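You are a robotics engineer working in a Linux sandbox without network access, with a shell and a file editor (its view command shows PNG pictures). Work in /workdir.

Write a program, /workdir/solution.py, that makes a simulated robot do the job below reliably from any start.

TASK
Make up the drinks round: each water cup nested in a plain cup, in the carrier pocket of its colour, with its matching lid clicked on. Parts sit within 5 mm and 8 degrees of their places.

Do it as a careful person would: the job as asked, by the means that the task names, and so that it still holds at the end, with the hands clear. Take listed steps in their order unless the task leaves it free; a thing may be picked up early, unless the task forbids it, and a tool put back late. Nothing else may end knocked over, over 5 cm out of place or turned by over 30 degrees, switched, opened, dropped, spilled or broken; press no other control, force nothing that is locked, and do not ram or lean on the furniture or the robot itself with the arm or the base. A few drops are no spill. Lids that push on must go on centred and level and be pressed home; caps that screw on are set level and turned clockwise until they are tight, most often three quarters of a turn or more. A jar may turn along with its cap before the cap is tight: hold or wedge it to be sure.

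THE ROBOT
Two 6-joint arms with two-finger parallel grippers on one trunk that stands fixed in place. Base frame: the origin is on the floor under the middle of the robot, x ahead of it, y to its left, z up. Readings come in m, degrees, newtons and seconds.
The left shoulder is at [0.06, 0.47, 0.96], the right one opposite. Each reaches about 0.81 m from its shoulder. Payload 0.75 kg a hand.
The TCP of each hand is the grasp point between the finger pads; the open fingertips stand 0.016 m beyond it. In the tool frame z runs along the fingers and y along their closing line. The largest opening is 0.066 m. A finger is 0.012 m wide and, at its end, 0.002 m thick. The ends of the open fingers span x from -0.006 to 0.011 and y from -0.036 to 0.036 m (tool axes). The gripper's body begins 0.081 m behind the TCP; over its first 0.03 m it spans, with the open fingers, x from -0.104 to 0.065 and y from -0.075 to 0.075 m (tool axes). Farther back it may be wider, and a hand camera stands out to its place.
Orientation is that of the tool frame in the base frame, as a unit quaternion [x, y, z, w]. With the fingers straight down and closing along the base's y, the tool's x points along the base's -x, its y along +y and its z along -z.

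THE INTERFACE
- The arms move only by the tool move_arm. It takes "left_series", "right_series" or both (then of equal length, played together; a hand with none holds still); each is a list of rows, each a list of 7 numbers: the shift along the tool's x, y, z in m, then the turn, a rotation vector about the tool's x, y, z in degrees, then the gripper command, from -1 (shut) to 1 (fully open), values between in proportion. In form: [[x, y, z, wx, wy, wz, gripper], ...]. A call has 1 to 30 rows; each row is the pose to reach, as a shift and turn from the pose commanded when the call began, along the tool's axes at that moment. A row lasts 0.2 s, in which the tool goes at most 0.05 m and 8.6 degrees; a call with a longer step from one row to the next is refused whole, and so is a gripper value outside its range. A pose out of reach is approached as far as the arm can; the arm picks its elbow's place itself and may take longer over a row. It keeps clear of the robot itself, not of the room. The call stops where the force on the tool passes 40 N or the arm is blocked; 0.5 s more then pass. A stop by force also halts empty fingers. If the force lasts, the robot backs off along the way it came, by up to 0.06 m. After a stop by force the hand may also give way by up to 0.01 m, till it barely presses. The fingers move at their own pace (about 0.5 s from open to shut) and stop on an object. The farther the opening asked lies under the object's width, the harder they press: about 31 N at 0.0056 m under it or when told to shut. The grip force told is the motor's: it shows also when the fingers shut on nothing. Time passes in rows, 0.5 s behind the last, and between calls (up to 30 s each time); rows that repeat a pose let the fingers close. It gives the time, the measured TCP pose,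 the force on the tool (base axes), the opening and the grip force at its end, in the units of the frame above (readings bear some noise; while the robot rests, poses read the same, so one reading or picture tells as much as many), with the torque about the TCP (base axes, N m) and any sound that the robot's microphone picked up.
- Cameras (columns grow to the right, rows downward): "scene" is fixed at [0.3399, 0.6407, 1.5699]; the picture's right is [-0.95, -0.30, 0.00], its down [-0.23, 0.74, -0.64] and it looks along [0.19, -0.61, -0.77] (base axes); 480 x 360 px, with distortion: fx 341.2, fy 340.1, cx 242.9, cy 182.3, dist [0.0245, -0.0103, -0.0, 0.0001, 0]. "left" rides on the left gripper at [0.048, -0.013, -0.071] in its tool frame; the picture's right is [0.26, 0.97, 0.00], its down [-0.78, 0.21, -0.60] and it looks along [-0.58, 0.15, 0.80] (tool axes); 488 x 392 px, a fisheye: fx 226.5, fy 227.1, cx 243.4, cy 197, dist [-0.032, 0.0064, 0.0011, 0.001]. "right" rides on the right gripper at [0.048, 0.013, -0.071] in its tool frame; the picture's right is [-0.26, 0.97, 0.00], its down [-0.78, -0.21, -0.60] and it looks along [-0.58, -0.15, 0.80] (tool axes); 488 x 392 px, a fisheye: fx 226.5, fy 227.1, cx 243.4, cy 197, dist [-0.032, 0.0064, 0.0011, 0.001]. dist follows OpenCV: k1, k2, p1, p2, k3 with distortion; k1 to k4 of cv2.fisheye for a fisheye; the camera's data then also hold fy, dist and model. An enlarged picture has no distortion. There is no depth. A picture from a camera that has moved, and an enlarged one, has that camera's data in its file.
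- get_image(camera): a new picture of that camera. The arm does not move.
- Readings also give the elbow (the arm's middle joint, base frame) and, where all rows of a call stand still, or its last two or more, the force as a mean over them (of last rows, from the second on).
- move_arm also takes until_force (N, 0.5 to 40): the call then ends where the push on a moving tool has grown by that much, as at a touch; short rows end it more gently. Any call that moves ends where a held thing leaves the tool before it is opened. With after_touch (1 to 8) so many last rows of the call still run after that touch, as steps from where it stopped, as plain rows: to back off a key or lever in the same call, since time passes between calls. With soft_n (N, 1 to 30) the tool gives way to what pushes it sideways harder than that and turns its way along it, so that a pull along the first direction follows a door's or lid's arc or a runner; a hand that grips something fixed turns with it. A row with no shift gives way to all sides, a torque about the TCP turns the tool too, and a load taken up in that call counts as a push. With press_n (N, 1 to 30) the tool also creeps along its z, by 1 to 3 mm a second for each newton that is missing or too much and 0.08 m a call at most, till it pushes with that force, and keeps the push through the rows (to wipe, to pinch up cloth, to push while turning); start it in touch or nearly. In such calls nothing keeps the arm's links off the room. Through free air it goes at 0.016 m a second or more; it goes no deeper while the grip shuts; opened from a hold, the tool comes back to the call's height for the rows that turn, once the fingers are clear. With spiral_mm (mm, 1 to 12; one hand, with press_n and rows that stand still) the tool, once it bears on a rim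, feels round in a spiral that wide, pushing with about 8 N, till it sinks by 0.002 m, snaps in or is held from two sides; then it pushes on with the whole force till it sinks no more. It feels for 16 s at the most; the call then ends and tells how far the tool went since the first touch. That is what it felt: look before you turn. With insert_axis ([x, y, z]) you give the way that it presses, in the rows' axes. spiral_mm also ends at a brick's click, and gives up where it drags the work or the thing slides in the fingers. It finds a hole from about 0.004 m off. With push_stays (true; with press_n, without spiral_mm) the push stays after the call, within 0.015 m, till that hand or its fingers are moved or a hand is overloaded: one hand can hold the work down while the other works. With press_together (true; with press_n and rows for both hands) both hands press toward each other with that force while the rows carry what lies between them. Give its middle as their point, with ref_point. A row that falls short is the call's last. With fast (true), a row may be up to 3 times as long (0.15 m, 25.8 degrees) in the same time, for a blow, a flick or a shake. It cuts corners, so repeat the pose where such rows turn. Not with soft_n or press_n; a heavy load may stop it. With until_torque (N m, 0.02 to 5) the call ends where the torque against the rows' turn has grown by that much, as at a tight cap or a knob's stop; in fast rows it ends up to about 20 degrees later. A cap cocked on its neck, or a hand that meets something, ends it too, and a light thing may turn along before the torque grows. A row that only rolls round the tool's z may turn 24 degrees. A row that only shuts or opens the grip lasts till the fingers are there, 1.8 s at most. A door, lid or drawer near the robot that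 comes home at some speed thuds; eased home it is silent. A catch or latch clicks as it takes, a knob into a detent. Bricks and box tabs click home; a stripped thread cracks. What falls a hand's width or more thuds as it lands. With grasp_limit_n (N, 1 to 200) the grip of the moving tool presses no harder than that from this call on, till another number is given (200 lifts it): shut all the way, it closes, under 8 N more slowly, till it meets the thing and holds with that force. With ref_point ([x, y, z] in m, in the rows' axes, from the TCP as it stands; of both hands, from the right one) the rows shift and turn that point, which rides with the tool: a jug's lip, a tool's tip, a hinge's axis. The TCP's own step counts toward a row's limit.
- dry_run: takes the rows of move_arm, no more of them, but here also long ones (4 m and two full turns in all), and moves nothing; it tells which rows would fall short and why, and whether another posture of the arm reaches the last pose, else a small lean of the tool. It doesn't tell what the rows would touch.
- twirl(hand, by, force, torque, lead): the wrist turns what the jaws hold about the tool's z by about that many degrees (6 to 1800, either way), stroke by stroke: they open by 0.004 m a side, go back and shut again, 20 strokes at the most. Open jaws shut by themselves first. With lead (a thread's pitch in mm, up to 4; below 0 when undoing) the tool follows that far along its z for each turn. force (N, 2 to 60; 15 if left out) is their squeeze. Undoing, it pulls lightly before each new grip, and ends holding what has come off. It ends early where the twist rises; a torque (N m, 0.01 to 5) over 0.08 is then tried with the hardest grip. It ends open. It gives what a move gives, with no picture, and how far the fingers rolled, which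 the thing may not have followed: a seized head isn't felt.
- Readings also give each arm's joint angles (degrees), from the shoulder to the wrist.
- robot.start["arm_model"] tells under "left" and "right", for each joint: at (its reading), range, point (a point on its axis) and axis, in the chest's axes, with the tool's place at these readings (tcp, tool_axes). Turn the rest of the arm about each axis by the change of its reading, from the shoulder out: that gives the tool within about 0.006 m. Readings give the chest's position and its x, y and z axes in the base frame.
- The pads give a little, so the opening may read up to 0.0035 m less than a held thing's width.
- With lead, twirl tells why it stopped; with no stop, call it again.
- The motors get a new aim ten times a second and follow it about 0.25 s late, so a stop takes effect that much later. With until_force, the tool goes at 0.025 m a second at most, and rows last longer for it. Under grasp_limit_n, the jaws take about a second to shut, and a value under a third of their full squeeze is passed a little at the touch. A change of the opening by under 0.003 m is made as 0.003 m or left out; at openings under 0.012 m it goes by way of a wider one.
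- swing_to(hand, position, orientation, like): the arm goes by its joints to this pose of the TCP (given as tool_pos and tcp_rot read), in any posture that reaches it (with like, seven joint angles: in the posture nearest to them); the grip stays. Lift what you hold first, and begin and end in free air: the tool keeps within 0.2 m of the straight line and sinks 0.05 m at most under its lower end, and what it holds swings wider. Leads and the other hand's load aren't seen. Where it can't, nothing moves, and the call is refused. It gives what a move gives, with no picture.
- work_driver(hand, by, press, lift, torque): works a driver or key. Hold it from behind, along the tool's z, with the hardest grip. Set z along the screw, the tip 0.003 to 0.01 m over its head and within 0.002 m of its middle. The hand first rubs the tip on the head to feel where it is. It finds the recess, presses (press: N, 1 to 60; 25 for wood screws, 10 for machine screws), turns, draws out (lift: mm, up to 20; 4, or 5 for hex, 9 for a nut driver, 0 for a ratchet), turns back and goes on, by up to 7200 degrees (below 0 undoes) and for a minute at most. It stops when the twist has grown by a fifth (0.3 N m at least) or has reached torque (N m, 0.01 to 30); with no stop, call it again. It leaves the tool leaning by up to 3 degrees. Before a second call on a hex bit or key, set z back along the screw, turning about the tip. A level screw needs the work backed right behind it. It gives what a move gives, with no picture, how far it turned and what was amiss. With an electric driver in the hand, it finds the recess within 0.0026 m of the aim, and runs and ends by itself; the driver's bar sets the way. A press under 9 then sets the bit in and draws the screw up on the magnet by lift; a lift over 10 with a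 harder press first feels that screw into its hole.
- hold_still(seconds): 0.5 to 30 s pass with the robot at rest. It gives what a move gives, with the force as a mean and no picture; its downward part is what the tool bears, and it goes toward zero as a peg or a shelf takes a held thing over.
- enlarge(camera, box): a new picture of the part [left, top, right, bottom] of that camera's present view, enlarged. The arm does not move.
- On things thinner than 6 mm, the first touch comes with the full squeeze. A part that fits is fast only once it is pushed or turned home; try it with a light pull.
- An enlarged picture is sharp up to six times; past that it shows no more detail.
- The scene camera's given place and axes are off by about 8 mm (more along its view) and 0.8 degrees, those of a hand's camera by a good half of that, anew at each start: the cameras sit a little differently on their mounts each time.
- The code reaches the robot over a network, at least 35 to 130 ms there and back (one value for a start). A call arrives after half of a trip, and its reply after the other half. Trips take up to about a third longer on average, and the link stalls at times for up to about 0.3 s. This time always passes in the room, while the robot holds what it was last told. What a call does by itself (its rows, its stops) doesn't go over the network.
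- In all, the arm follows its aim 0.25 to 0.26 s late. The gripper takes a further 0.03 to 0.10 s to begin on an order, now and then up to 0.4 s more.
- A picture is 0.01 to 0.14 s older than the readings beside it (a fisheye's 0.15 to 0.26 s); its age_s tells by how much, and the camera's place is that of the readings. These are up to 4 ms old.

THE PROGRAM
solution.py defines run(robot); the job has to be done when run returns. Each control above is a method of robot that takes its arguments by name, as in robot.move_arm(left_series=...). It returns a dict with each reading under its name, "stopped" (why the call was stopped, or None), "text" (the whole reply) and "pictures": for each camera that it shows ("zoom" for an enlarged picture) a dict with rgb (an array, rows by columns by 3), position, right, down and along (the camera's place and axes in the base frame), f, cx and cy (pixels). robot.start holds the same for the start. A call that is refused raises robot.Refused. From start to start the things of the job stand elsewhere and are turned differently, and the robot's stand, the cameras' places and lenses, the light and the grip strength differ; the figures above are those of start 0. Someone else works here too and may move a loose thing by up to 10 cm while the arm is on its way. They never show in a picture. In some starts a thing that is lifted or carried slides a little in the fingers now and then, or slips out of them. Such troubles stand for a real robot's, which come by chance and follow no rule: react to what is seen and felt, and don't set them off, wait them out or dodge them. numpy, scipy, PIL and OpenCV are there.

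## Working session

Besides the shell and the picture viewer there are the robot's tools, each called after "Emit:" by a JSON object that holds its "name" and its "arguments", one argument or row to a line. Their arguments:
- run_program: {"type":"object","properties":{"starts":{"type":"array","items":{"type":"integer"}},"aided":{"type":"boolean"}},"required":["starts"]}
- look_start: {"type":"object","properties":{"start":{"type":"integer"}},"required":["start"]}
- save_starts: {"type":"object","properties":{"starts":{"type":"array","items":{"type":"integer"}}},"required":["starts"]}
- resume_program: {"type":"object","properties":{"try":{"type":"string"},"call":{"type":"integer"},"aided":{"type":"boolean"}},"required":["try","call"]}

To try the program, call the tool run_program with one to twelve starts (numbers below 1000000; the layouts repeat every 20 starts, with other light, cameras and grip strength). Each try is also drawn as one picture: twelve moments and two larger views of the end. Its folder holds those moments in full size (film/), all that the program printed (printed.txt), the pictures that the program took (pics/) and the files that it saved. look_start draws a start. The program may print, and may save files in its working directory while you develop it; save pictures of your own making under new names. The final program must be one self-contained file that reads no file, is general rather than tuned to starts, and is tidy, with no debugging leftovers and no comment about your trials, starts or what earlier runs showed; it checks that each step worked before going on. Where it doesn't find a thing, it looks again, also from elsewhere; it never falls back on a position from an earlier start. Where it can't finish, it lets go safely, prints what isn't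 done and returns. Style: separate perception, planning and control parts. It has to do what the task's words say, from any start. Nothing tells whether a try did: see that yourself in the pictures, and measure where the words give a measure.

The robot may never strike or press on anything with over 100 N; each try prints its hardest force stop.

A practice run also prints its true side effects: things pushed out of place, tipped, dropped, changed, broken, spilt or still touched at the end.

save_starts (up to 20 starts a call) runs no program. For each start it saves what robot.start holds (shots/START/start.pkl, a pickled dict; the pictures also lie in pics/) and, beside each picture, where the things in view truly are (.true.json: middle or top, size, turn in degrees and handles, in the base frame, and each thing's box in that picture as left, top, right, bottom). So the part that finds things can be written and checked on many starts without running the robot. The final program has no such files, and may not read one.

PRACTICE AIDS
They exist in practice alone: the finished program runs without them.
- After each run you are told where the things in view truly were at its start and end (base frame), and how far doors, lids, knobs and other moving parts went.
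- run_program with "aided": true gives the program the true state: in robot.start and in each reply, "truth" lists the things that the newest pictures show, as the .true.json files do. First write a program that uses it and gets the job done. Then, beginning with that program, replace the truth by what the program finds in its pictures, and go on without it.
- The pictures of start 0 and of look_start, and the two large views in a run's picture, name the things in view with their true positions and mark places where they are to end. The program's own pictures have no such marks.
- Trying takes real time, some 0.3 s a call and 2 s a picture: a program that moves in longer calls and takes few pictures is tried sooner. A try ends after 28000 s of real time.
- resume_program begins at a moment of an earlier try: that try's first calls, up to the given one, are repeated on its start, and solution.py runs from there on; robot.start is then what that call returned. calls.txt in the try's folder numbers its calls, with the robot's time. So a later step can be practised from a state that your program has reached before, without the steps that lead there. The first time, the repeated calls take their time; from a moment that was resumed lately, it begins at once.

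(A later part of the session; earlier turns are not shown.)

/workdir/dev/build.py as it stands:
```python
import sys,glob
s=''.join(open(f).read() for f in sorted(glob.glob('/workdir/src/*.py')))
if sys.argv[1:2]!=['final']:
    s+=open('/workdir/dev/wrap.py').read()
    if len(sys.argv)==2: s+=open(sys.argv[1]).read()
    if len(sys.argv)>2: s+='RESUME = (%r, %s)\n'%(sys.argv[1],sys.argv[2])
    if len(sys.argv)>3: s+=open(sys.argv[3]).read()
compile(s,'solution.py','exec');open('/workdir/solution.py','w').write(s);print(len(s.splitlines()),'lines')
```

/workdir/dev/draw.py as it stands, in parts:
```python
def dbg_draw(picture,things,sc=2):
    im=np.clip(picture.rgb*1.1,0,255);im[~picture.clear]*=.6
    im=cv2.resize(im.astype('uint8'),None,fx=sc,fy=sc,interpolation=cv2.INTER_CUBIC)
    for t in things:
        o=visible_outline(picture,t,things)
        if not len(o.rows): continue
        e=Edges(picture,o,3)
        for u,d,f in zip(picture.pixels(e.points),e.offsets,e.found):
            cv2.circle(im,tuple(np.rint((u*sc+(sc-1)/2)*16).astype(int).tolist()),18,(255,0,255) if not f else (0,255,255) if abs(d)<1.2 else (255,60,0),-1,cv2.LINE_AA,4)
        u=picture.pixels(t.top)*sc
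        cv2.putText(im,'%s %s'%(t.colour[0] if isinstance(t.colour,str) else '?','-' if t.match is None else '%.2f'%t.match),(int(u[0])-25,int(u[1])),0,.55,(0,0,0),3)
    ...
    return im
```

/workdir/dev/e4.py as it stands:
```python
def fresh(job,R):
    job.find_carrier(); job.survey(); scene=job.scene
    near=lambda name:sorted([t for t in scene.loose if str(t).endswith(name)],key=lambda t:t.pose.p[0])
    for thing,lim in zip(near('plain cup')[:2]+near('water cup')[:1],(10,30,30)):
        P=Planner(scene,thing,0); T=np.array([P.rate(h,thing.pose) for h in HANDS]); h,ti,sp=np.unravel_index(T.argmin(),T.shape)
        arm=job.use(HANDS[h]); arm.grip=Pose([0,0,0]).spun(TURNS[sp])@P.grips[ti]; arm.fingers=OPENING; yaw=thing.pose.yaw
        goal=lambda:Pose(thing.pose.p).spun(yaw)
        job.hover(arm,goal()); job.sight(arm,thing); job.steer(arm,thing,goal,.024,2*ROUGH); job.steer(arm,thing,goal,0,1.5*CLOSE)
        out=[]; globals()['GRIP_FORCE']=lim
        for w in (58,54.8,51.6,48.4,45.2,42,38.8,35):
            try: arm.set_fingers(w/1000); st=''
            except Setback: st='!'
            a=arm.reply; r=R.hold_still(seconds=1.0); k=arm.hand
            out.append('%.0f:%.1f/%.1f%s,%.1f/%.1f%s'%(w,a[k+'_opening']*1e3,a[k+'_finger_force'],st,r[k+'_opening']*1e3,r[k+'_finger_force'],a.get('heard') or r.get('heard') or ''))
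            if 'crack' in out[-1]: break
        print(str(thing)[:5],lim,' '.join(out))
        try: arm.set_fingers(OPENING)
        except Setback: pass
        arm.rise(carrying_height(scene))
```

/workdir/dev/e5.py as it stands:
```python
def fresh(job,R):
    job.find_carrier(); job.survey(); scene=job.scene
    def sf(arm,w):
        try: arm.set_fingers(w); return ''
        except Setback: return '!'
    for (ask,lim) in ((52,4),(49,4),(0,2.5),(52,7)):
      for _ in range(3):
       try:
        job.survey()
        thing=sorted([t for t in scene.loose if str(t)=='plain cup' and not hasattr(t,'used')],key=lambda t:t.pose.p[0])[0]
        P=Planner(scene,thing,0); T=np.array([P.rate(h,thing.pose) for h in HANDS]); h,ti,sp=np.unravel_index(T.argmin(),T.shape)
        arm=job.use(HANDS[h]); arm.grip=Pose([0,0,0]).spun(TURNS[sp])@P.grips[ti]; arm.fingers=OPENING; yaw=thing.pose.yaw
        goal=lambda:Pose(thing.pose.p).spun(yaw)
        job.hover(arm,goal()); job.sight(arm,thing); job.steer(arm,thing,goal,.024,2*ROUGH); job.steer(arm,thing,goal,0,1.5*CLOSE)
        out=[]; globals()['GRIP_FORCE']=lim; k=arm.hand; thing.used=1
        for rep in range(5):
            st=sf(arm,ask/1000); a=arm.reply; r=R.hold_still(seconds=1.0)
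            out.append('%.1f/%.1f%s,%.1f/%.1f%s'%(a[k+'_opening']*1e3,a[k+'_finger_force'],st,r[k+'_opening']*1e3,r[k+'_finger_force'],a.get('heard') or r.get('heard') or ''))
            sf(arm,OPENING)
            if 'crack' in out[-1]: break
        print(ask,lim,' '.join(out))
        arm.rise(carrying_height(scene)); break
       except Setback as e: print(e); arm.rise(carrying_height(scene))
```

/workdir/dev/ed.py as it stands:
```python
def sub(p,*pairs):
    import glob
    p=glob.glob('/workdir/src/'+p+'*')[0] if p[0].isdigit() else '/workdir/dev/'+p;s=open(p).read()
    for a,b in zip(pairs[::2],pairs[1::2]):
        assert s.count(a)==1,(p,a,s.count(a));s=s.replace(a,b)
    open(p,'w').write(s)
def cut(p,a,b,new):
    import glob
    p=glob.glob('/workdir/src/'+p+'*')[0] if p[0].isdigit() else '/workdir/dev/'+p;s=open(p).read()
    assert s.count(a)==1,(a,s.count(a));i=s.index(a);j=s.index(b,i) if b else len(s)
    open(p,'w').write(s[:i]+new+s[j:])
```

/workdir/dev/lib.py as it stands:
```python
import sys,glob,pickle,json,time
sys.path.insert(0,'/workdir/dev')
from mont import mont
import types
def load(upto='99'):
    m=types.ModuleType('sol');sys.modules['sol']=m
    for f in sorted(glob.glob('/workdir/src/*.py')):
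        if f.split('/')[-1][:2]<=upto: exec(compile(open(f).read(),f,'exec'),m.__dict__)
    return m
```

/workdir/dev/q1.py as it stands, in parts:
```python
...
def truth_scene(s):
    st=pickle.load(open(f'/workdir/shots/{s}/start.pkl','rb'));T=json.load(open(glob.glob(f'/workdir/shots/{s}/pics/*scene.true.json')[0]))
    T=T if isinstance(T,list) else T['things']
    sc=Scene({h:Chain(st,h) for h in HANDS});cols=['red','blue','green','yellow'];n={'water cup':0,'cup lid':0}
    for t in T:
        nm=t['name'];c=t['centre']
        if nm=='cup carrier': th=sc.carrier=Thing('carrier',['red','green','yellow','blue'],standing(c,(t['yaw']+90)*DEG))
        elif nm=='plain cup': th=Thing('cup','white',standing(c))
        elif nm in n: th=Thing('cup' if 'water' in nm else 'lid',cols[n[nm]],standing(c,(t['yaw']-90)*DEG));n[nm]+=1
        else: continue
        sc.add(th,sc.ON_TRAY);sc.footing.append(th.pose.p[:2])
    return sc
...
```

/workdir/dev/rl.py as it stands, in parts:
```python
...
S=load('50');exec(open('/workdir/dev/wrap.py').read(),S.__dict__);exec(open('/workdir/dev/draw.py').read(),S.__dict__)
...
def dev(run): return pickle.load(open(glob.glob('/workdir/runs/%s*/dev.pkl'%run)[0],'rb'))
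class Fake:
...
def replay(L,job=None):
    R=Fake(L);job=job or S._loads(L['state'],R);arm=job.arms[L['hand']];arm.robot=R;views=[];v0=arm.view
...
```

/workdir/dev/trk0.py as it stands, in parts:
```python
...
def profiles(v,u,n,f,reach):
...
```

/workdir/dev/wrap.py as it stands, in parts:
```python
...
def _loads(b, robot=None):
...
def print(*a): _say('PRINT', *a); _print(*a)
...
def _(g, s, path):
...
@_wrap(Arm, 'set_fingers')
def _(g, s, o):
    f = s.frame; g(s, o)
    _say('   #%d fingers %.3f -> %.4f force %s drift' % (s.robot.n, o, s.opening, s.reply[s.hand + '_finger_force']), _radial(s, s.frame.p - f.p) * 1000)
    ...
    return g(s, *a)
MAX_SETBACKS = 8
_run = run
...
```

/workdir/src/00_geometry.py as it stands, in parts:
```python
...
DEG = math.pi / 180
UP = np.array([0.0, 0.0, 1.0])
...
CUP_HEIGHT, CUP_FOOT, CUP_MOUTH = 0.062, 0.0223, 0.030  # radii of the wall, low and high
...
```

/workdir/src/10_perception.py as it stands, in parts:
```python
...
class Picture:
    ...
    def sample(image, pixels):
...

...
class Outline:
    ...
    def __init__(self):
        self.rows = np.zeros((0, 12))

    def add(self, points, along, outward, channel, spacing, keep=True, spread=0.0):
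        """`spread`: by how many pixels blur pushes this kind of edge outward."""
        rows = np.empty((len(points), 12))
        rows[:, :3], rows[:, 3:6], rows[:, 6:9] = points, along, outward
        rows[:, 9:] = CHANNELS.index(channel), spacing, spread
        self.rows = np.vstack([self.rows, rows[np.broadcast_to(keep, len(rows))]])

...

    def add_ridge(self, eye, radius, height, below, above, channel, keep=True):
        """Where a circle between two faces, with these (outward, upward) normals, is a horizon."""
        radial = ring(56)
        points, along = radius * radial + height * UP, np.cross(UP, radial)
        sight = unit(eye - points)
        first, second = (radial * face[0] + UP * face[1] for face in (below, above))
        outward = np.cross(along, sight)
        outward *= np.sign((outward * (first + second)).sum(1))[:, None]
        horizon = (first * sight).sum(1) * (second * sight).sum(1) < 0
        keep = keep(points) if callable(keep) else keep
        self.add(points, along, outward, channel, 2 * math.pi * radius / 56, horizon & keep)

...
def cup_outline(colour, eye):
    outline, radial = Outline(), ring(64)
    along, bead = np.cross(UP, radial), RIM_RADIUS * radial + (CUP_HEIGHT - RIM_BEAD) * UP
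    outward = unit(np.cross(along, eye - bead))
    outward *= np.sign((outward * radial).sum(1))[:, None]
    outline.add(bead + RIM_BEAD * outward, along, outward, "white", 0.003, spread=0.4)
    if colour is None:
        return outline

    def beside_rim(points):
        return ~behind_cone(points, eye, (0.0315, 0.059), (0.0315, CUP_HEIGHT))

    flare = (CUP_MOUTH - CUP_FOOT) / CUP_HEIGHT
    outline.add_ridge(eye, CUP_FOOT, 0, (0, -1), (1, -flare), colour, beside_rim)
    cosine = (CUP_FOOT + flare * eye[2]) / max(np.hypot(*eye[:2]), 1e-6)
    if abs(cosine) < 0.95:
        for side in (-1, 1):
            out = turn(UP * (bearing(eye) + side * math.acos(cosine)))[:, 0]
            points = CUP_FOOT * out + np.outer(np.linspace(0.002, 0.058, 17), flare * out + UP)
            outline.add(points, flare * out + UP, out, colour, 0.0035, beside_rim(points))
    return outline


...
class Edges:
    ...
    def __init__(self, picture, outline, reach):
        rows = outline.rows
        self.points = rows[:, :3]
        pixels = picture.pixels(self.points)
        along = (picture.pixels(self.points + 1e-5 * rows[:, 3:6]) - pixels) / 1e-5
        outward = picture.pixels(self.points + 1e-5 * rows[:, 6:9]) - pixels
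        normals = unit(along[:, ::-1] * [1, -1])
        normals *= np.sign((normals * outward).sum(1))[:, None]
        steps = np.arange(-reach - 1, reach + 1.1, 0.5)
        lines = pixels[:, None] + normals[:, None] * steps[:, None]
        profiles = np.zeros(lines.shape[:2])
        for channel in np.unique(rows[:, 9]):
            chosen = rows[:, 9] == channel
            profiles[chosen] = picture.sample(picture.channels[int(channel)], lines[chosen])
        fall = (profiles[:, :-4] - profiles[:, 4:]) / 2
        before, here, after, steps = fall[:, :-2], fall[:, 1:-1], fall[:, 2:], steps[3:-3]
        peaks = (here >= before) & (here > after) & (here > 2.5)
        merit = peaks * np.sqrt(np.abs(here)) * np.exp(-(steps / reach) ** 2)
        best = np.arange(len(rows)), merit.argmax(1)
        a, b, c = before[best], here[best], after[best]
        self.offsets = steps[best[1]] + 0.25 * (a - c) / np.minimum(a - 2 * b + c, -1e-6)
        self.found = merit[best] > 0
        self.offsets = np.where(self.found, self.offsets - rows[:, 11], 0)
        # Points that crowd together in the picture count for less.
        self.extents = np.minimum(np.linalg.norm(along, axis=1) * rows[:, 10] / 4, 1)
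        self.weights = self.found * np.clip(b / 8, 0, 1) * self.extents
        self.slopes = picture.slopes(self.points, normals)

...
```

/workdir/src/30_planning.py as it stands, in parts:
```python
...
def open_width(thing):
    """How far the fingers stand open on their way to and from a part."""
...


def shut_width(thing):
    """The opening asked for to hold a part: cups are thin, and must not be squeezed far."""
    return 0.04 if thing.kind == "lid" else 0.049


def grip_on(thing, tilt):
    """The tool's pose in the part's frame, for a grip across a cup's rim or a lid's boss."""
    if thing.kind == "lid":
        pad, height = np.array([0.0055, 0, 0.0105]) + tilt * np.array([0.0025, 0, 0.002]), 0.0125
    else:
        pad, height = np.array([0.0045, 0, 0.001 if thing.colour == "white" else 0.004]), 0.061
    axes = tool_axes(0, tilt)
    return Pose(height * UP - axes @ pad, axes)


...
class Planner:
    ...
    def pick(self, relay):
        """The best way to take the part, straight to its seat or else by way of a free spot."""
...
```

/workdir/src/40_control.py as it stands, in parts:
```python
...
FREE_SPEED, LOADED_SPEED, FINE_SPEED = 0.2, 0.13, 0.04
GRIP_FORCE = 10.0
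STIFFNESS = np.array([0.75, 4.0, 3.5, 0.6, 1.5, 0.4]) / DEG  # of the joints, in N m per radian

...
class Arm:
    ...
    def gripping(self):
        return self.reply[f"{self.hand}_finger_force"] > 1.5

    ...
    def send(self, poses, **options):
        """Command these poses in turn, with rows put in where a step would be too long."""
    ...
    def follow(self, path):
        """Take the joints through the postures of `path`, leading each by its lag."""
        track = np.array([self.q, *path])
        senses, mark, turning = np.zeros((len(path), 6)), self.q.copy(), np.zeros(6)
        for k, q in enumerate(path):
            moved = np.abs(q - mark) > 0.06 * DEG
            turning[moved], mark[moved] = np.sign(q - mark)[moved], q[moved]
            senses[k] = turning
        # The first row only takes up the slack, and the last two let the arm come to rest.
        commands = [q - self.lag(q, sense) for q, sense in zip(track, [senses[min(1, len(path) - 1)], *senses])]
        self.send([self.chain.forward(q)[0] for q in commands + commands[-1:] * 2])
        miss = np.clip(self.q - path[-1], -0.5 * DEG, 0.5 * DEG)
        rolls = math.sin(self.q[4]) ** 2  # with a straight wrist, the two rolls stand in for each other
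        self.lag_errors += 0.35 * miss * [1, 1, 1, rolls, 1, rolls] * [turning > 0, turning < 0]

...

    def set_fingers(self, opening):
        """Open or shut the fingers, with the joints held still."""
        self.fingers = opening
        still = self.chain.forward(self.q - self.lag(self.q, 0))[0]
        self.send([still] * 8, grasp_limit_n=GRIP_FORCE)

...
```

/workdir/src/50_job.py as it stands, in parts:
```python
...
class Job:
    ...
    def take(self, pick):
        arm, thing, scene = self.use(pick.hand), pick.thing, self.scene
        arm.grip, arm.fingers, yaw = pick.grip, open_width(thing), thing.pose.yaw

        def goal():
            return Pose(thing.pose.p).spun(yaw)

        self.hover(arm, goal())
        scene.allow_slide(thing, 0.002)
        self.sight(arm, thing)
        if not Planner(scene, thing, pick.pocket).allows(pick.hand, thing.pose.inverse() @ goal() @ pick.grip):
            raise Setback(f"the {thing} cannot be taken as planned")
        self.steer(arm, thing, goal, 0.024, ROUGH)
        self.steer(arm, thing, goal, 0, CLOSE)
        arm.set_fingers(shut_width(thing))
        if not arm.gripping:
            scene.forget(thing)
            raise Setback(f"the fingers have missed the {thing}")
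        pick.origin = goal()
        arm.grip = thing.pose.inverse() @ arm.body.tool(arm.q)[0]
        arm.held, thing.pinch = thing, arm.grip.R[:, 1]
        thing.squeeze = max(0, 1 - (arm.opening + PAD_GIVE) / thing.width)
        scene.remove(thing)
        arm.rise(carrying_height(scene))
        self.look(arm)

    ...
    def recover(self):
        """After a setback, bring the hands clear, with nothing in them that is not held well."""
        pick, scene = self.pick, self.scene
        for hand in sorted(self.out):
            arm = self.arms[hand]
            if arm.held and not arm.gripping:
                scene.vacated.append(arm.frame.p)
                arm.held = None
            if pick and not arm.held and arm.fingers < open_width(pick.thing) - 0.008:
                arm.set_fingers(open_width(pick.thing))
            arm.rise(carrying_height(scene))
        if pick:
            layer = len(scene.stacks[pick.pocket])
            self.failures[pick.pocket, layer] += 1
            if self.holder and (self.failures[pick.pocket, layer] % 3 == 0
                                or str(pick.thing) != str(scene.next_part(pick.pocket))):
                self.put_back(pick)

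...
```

```bash
cd /workdir/dev; cat > ev.py <<'E'
"""replay every look of runs; held match and error against truth (relative to carrier)"""
from rl import *
def nearest(T,name,p):
    c=[t for t in T if t['name']==name]
    return min(c,key=lambda t:np.linalg.norm(np.array(t['centre'])-p)) if c else None
def err(t,T):
    c=t.pose@(UP*t.height/2);n='cup carrier' if t.kind=='carrier' else 'cup lid' if t.kind=='lid' else 'plain cup' if t.colour=='white' else 'water cup'
    x=nearest(T,n,c);return None if x is None else c-x['centre']
for run in sys.argv[1:]:
    D=dev(run);out=[];low=[]
    for i,L in enumerate(D['looks']):
        job=S._loads(L['state'],Fake(L));arm=job.arms[L['hand']]
        if not job.scene.carrier or (arm.held and arm.held.kind!='cup'): continue
        arm.reply=dict(arm.reply);arm.reply[arm.hand+'_finger_force']=5
        import io,contextlib
        with contextlib.redirect_stdout(io.StringIO()): job,v=replay(L,job)
        low+=[t.match for t in job.scene.loose if t.match is not None and t.colour=='white']
        if arm.held and job.scene.carrier.match:
            a,b=err(arm.held,L['truth']),err(job.scene.carrier,L['truth'])
            if a is not None and b is not None: out.append((i,arm.held.match or 0,*((a-b)*1000),arm.held.colour=='white'))
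    o=np.array(out)
    for w in (1,0):
        x=o[o[:,5]==w]
        if len(x): print(run,'plain' if w else 'water',np.round(np.sort(x[:,1])[:8]*100).astype(int),'rms',np.sqrt((x[:,2:5]**2).mean(0)).round(2).tolist(),'max',np.abs(x[:,2:5]).max(0).round(1).tolist())
    print('   loose plain',np.round(np.sort(low)[:12]*100).astype(int))
E
export OMP_NUM_THREADS=1; (python3 ev.py 012_start0 012_start4 & python3 ev.py 012_start14 012_start10; wait) 2>&1 | tail -12
python3 - <<'E'
from ed import *
sub('10','np.zeros((0, 12))','np.zeros((0, 13))',
'''keep=True, spread=0.0):
        """`spread`: by how many pixels blur pushes this kind of edge outward."""
        rows = np.empty((len(points), 12))''','''keep=True, spread=0.0, any_change=0.0):
        """`spread`: by how many pixels blur pushes this kind of edge outward.  `any_change`: how
        much a change of colour in any sense counts, for edges that depend on light and backdrop."""
        rows = np.empty((len(points), 13))''',
'CHANNELS.index(channel), spacing, spread\n','CHANNELS.index(channel), spacing, spread, any_change\n',
'below, above, channel, keep=True):','below, above, channel, keep=True, any_change=0.0):',
'2 * math.pi * radius / 56, horizon & keep)','2 * math.pi * radius / 56, horizon & keep,\n                 any_change=any_change)',
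'''"white", 0.003, spread=0.4)''','''"white", 0.003, spread=0.4,
                any_change=0.3 if colour else 0.0)''',
'''    flare = (CUP_MOUTH - CUP_FOOT) / CUP_HEIGHT
    outline.add_ridge(eye, CUP_FOOT, 0, (0, -1), (1, -flare), colour, beside_rim)''','''    flare, shaded = (CUP_MOUTH - CUP_FOOT) / CUP_HEIGHT, 0.7 if colour == "white" else 0.0
    outline.add_ridge(eye, CUP_FOOT, 0, (0, -1), (1, -flare), colour, beside_rim, shaded)''',
'colour, 0.0035, beside_rim(points))','colour, 0.0035, beside_rim(points),\n                        any_change=shaded)',
'''        fall = (profiles[:, :-4] - profiles[:, 4:]) / 2
''','''        fall = (profiles[:, :-4] - profiles[:, 4:]) / 2
        chosen = rows[:, 12] > 0
        if chosen.any():
            colours = picture.sample(picture.rgb, lines[chosen])
            change = np.abs(colours[:, :-4] - colours[:, 4:]).max(2) / 2
            fall[chosen] = np.maximum(fall[chosen], rows[chosen, 12:] * change)
''')
E
echo; (python3 ev.py 012_start0 012_start4 & python3 ev.py 012_start14 012_start10; wait) 2>&1 | tail -12
```

```text
012_start14 water [78 80 82 83 85 89 89 90] rms [0.87, 0.68, 1.01] max [1.9, 1.4, 1.7]
   loose plain [71 75 75 88 90 93 93 93 93 93 94 96]
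Traceback (most recent call last):
  File "/workdir/dev/ev.py", line 23, in <module>
    x=o[o[:,5]==w]
        ~^^^^^
IndexError: too many indices for array: array is 1-dimensional, but 2 were indexed
012_start0 plain [34 35 37 38 39 40 42 69] rms [2.2, 0.47, 1.19] max [2.8, 0.7, 1.7]
   loose plain [49 49 55 58 60 61 62 67 68 77 82 84]
012_start4 plain [57 58 63 75 82 84 84 85] rms [0.58, 0.39, 0.86] max [1.0, 0.8, 1.7]
012_start4 water [74 75 80 82 84 86 86 86] rms [0.71, 0.59, 0.57] max [1.0, 1.0, 1.3]
   loose plain [48 50 51 64 65 68 70 75 78 80 81 86]

012_start14 water [78 81 81 86 88 90 93 96] rms [0.85, 0.71, 0.81] max [1.9, 1.5, 1.4]
   loose plain [74 76 84 87 92 93 93 94 94 96 97 98]
Traceback (most recent call last):
  File "/workdir/dev/ev.py", line 23, in <module>
    x=o[o[:,5]==w]
        ~^^^^^
IndexError: too many indices for array: array is 1-dimensional, but 2 were indexed
012_start0 plain [80 82 84 85 85 87 88 90] rms [2.6, 0.54, 0.5] max [3.3, 0.8, 1.1]
   loose plain [58 62 62 64 67 69 70 81 82 84 84 86]
012_start4 plain [79 79 83 84 88 90 90 92] rms [0.57, 0.35, 0.7] max [1.3, 0.9, 1.3]
012_start4 water [81 86 86 87 88 89 90 90] rms [0.59, 0.54, 0.35] max [1.0, 0.9, 0.7]
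   loose plain [68 68 69 75 79 80 80 82 88 89 92 92]
```

```bash
cd /workdir/dev; python3 - <<'E'
from ed import *
cut('30','def shut_width','def grip_on','''def closing(thing):
    """The opening asked for, and the force allowed, to hold a part.  A plain cup cracks easily."""
    if thing.kind == "lid":
        return 0.04, 10.0
    return (0.04, 3.0) if thing.colour == "white" else (0.047, 9.0)


''')
sub('40','GRIP_FORCE = 10.0\n','',
'return self.reply[f"{self.hand}_finger_force"] > 1.5','return self.opening > self.fingers + 0.002',
'''    def set_fingers(self, opening):
        """Open or shut the fingers, with the joints held still."""''','''    def set_fingers(self, opening, force=10.0):
        """Open or shut the fingers, with the joints held still."""''',
'self.send([still] * 8, grasp_limit_n=GRIP_FORCE)','self.send([still] * (12 if force < 8 else 8), grasp_limit_n=force)',
'''        miss = np.clip(self.q - path[-1], -0.5 * DEG, 0.5 * DEG)
''','''        miss = np.clip(self.q - path[-1], -0.5 * DEG, 0.5 * DEG) * self.in_step
''')
sub('50','arm.set_fingers(shut_width(thing))','arm.set_fingers(*closing(thing))',
'arm.fingers < open_width(pick.thing) - 0.008','arm.fingers < open_width(pick.thing) - 0.01')
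sub('wrap.py',"def _(g, s, o):\n    f = s.frame; g(s, o)","def _(g, s, o, *a):\n    f = s.frame; g(s, o, *a)","MAX_SETBACKS = 8","MAX_SETBACKS = 10")
E
python3 build.py; python3 rl.py 012_start0 13 14 15 6 >/dev/null
```

```text
1918 lines
```

Emit:
{"name": "run_program", "arguments": {
  "starts": [0,10,11,12,16,19],
  "aided": true
}}

```text
start 0: the program ran to its end; ended at 597 s after 325 calls; force stops 0; side effects: none; picture: runs/015_start0/film.png
truly, at the start (base frame, m): cup carrier middle [0.579, 0.005, 0.771], turned -87.0 degrees; plain cup middle [0.642, 0.281, 0.786], turned -171.0 degrees; water cup middle [0.526, -0.237, 0.786], turned 39.0 degrees; plain cup middle [0.577, 0.372, 0.786], turned -165.0 degrees; water cup middle [0.412, -0.281, 0.786], turned 9.0 degrees; plain cup middle [0.404, 0.285, 0.786], turned 178.0 degrees; water cup middle [0.641, -0.276, 0.786], turned 31.0 degrees; plain cup middle [0.441, 0.38, 0.786], turned -153.0 degrees; water cup middle [0.616, -0.162, 0.786], turned -177.0 degrees; cup lid middle [0.512, 0.167, 0.763], turned -91.0 degrees; cup lid middle [0.423, 0.193, 0.763], turned -89.0 degrees; cup lid middle [0.428, -0.077, 0.763], turned -89.0 degrees; cup lid middle [0.425, 0.103, 0.763], turned -89.0 degrees; drinks tray middle [0.534, 0.06, 0.754], turned -89.0 degrees
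truly, at the end (base frame, m): cup carrier middle [0.578, 0.006, 0.771], turned -87.0 degrees; plain cup middle [0.621, 0.055, 0.79], turned 172.0 degrees; water cup middle [0.621, 0.055, 0.803], turned 82.0 degrees; plain cup middle [0.625, -0.038, 0.79], turned 141.0 degrees; water cup middle [0.625, -0.038, 0.803], turned 15.0 degrees; plain cup middle [0.533, -0.043, 0.79], turned 158.0 degrees; water cup middle [0.529, 0.05, 0.804], turned 63.0 degrees; plain cup middle [0.529, 0.05, 0.79], turned -178.0 degrees; water cup middle [0.533, -0.043, 0.802], turned -166.0 degrees; cup lid middle [0.621, 0.055, 0.838], turned -87.0 degrees; cup lid middle [0.625, -0.038, 0.838], turned -88.0 degrees; cup lid middle [0.529, 0.05, 0.84], turned -88.0 degrees; cup lid middle [0.533, -0.043, 0.838], turned -86.0 degrees
The round is made up.
calls 325 looks 101 robot time 597.4 wall 898

start 10: the program ran to its end; ended at 695 s after 370 calls; force stops 0; side effects: none; picture: runs/015_start10/film.png
truly, at the start (base frame, m): cup carrier middle [0.586, -0.052, 0.771], turned -88.0 degrees; plain cup middle [0.617, 0.132, 0.786], turned -89.0 degrees; water cup middle [0.495, -0.341, 0.786], turned 129.0 degrees; plain cup middle [0.587, 0.279, 0.786], turned 46.0 degrees; water cup middle [0.54, -0.228, 0.786], turned 109.0 degrees; plain cup middle [0.523, 0.138, 0.786], turned -107.0 degrees; water cup middle [0.591, -0.35, 0.786], turned -116.0 degrees; plain cup middle [0.473, 0.285, 0.786], turned 90.0 degrees; water cup middle [0.654, -0.249, 0.786], turned -105.0 degrees; cup lid middle [0.435, -0.103, 0.763], turned -88.0 degrees; cup lid middle [0.415, 0.182, 0.763], turned -4.0 degrees; cup lid middle [0.439, -0.193, 0.763], turned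 -88.0 degrees; cup lid middle [0.432, -0.013, 0.763], turned -88.0 degrees; drinks tray middle [0.541, -0.054, 0.754], turned -88.0 degrees
truly, at the end (base frame, m): cup carrier middle [0.586, -0.052, 0.771], turned -88.0 degrees; plain cup middle [0.537, -0.009, 0.79], turned -101.0 degrees; water cup middle [0.629, -0.004, 0.805], turned 147.0 degrees; plain cup middle [0.541, -0.101, 0.79], turned -42.0 degrees; water cup middle [0.633, -0.097, 0.803], turned 111.0 degrees; plain cup middle [0.633, -0.097, 0.79], turned -141.0 degrees; water cup middle [0.537, -0.009, 0.802], turned -83.0 degrees; plain cup middle [0.629, -0.004, 0.79], turned 69.0 degrees; cup lid middle [0.629, -0.004, 0.841], turned -90.0 degrees; cup lid middle [0.633, -0.097, 0.838], turned -87.0 degrees; cup lid middle [0.537, -0.009, 0.838], turned -88.0 degrees; cup lid middle [0.541, -0.101, 0.837], turned -87.0 degrees
Setback: the blue lid has moved
The round is made up.
calls 370 looks 119 robot time 695.0 wall 1034

start 11: the program ran to its end; ended at 613 s after 325 calls; force stops 0; side effects: none; picture: runs/015_start11/film.png
truly, at the start (base frame, m): cup carrier middle [0.587, -0.072, 0.771], turned -90.0 degrees; plain cup middle [0.67, 0.08, 0.786], turned 10.0 degrees; water cup middle [0.453, -0.394, 0.786], turned 77.0 degrees; plain cup middle [0.674, 0.258, 0.786], turned 98.0 degrees; water cup middle [0.54, -0.236, 0.786], turned -11.0 degrees; plain cup middle [0.541, 0.126, 0.786], turned -90.0 degrees; water cup middle [0.598, -0.356, 0.786], turned -55.0 degrees; plain cup middle [0.411, 0.169, 0.786], turned 128.0 degrees; water cup middle [0.643, -0.256, 0.786], turned -22.0 degrees; cup lid middle [0.434, -0.118, 0.763], turned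 -90.0 degrees; cup lid middle [0.433, 0.062, 0.763], turned -90.0 degrees; cup lid middle [0.422, -0.27, 0.763], turned 84.0 degrees; cup lid middle [0.434, -0.028, 0.763], turned -90.0 degrees; drinks tray middle [0.542, -0.072, 0.754], turned -90.0 degrees
truly, at the end (base frame, m): cup carrier middle [0.587, -0.072, 0.771], turned -90.0 degrees; plain cup middle [0.541, -0.12, 0.79], turned -23.0 degrees; water cup middle [0.632, -0.025, 0.803], turned 102.0 degrees; plain cup middle [0.541, -0.028, 0.79], turned 67.0 degrees; water cup middle [0.632, -0.119, 0.803], turned -5.0 degrees; plain cup middle [0.632, -0.119, 0.79], turned -113.0 degrees; water cup middle [0.541, -0.028, 0.803], turned -23.0 degrees; plain cup middle [0.632, -0.025, 0.79], turned 102.0 degrees; water cup middle [0.541, -0.12, 0.802], turned -5.0 degrees; cup lid middle [0.632, -0.025, 0.838], turned -91.0 degrees; cup lid middle [0.632, -0.119, 0.838], turned -90.0 degrees; cup lid middle [0.541, -0.028, 0.839], turned -89.0 degrees; cup lid middle [0.541, -0.12, 0.837], turned -89.0 degrees
The round is made up.
calls 325 looks 111 robot time 613.1 wall 929

start 12: the program ran to its end; ended at 495 s after 269 calls; force stops 0; side effects: none; picture: runs/015_start12/film.png
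truly, at the start (base frame, m): cup carrier middle [0.488, 0.05, 0.771], turned -174.0 degrees; plain cup middle [0.522, 0.255, 0.786], turned 108.0 degrees; water cup middle [0.347, -0.252, 0.786], turned 41.0 degrees; plain cup middle [0.422, 0.335, 0.786], turned -14.0 degrees; water cup middle [0.397, -0.164, 0.786], turned -91.0 degrees; plain cup middle [0.402, 0.236, 0.786], turned -91.0 degrees; water cup middle [0.574, -0.266, 0.786], turned 138.0 degrees; plain cup middle [0.336, 0.316, 0.786], turned -84.0 degrees; water cup middle [0.528, -0.139, 0.786], turned 46.0 degrees; cup lid middle [0.336, -0.008, 0.763], turned -91.0 degrees; cup lid middle [0.338, 0.172, 0.763], turned -91.0 degrees; cup lid middle [0.335, -0.098, 0.763], turned -91.0 degrees; cup lid middle [0.337, 0.082, 0.763], turned -91.0 degrees; drinks tray middle [0.444, 0.036, 0.754], turned -91.0 degrees
truly, at the end (base frame, m): cup carrier middle [0.487, 0.05, 0.771], turned -174.0 degrees; plain cup middle [0.536, 0.01, 0.79], turned 80.0 degrees; plain cup middle [0.528, 0.102, 0.79], turned -39.0 degrees; water cup middle [0.445, 0.001, 0.803], turned -76.0 degrees; plain cup middle [0.445, 0.001, 0.79], turned -112.0 degrees; water cup middle [0.528, 0.102, 0.805], turned 166.0 degrees; plain cup middle [0.436, 0.092, 0.79], turned -106.0 degrees; water cup middle [0.436, 0.092, 0.804], turned 67.0 degrees; cup lid middle [0.536, 0.01, 0.838], turned -172.0 degrees; cup lid middle [0.445, 0.001, 0.838], turned -174.0 degrees; cup lid middle [0.528, 0.102, 0.841], turned -175.0 degrees; cup lid middle [0.436, 0.092, 0.84], turned -173.0 degrees
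Setback: the red lid has moved
The round is made up.
calls 269 looks 93 robot time 495.2 wall 769

start 16: the program ran to its end; ended at 562 s after 307 calls; force stops 0; side effects: none; picture: runs/015_start16/film.png
truly, at the start (base frame, m): cup carrier middle [0.481, 0.149, 0.771], turned 179.0 degrees; plain cup middle [0.509, 0.29, 0.786], turned -89.0 degrees; water cup middle [0.339, -0.141, 0.786], turned 139.0 degrees; plain cup middle [0.543, 0.409, 0.786], turned 122.0 degrees; water cup middle [0.454, -0.097, 0.786], turned -7.0 degrees; plain cup middle [0.356, 0.325, 0.786], turned 150.0 degrees; water cup middle [0.438, -0.252, 0.786], turned 131.0 degrees; plain cup middle [0.384, 0.416, 0.786], turned 99.0 degrees; water cup middle [0.544, -0.09, 0.786], turned 122.0 degrees; cup lid middle [0.331, 0.042, 0.763], turned -89.0 degrees; cup lid middle [0.327, 0.222, 0.763], turned -89.0 degrees; cup lid middle [0.333, -0.048, 0.763], turned -89.0 degrees; cup lid middle [0.329, 0.132, 0.763], turned -89.0 degrees; drinks tray middle [0.438, 0.089, 0.754], turned -89.0 degrees
truly, at the end (base frame, m): cup carrier middle [0.48, 0.149, 0.771], turned 180.0 degrees; plain cup middle [0.525, 0.196, 0.79], turned -95.0 degrees; water cup middle [0.524, 0.103, 0.803], turned 169.0 degrees; plain cup middle [0.524, 0.103, 0.79], turned 97.0 degrees; water cup middle [0.434, 0.104, 0.803], turned 4.0 degrees; plain cup middle [0.433, 0.196, 0.79], turned 135.0 degrees; water cup middle [0.525, 0.196, 0.803], turned 175.0 degrees; plain cup middle [0.434, 0.104, 0.79], turned 76.0 degrees; water cup middle [0.433, 0.196, 0.802], turned 135.0 degrees; cup lid middle [0.524, 0.103, 0.838], turned -180.0 degrees; cup lid middle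 [0.434, 0.104, 0.838], turned 180.0 degrees; cup lid middle [0.525, 0.196, 0.838], turned 179.0 degrees; cup lid middle [0.433, 0.196, 0.837], turned -179.0 degrees; drinks tray middle [0.438, 0.089, 0.754], turned -89.0 degrees
Setback: something is in the way of the left hand
The round is made up.
calls 307 looks 102 robot time 562.0 wall 920

start 19: the program ran to its end; ended at 531 s after 283 calls; force stops 0; side effects: none; picture: runs/015_start19/film.png
truly, at the start (base frame, m): cup carrier middle [0.548, 0.06, 0.771], turned -90.0 degrees; plain cup middle [0.609, 0.286, 0.786], turned 116.0 degrees; water cup middle [0.517, -0.277, 0.786], turned 95.0 degrees; plain cup middle [0.372, 0.278, 0.786], turned -100.0 degrees; water cup middle [0.369, -0.266, 0.786], turned 5.0 degrees; plain cup middle [0.615, 0.398, 0.786], turned -16.0 degrees; water cup middle [0.626, -0.267, 0.786], turned -110.0 degrees; plain cup middle [0.462, 0.388, 0.786], turned -18.0 degrees; water cup middle [0.595, -0.182, 0.786], turned 86.0 degrees; cup lid middle [0.395, 0.015, 0.763], turned -90.0 degrees; cup lid middle [0.395, 0.195, 0.763], turned -90.0 degrees; cup lid middle [0.468, -0.135, 0.763], turned -92.0 degrees; cup lid middle [0.395, 0.105, 0.763], turned -90.0 degrees; drinks tray middle [0.503, 0.06, 0.754], turned -90.0 degrees
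truly, at the end (base frame, m): cup carrier middle [0.548, 0.06, 0.771], turned -90.0 degrees; plain cup middle [0.593, 0.014, 0.79], turned 92.0 degrees; water cup middle [0.592, 0.107, 0.803], turned 150.0 degrees; plain cup middle [0.501, 0.104, 0.79], turned -113.0 degrees; water cup middle [0.593, 0.014, 0.805], turned 11.0 degrees; plain cup middle [0.592, 0.107, 0.79], turned -48.0 degrees; water cup middle [0.501, 0.104, 0.802], turned -77.0 degrees; plain cup middle [0.501, 0.015, 0.79], turned -47.0 degrees; water cup middle [0.501, 0.015, 0.802], turned 115.0 degrees; cup lid middle [0.592, 0.107, 0.838], turned -90.0 degrees; cup lid middle [0.593, 0.014, 0.841], turned -91.0 degrees; cup lid middle [0.501, 0.104, 0.837], turned -88.0 degrees; cup lid middle [0.501, 0.015, 0.838], turned -90.0 degrees
The round is made up.
calls 283 looks 98 robot time 531.1 wall 791
```

```bash
cd /workdir; ls; ls runs | tail -30; wc -l src/*; cat dev/build.py
```

```text
dev
pics
runs
shots
solution.py
src
start0
004_start5
005_start0
005_start10
005_start5
006_start14
007_start14
008_start14
009_start14
010_start14
011_start14
012_start0
012_start10
012_start14
012_start4
013_start0
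013_start1
013_start10
013_start2
013_start3
013_start4
014_start0
014_start1
014_start10
014_start3
015_start0
015_start10
015_start11
015_start12
015_start16
015_start19
  226 src/00_geometry.py
  487 src/10_perception.py
  350 src/20_scene.py
  197 src/30_planning.py
  220 src/40_control.py
  319 src/50_job.py
 1799 total
import sys,glob
s=''.join(open(f).read() for f in sorted(glob.glob('/workdir/src/*.py')))
if sys.argv[1:2]!=['final']:
    s+=open('/workdir/dev/wrap.py').read()
    if len(sys.argv)==2: s+=open(sys.argv[1]).read()
    if len(sys.argv)>2: s+='RESUME = (%r, %s)\n'%(sys.argv[1],sys.argv[2])
    if len(sys.argv)>3: s+=open(sys.argv[3]).read()
compile(s,'solution.py','exec');open('/workdir/solution.py','w').write(s);print(len(s.splitlines()),'lines')
```

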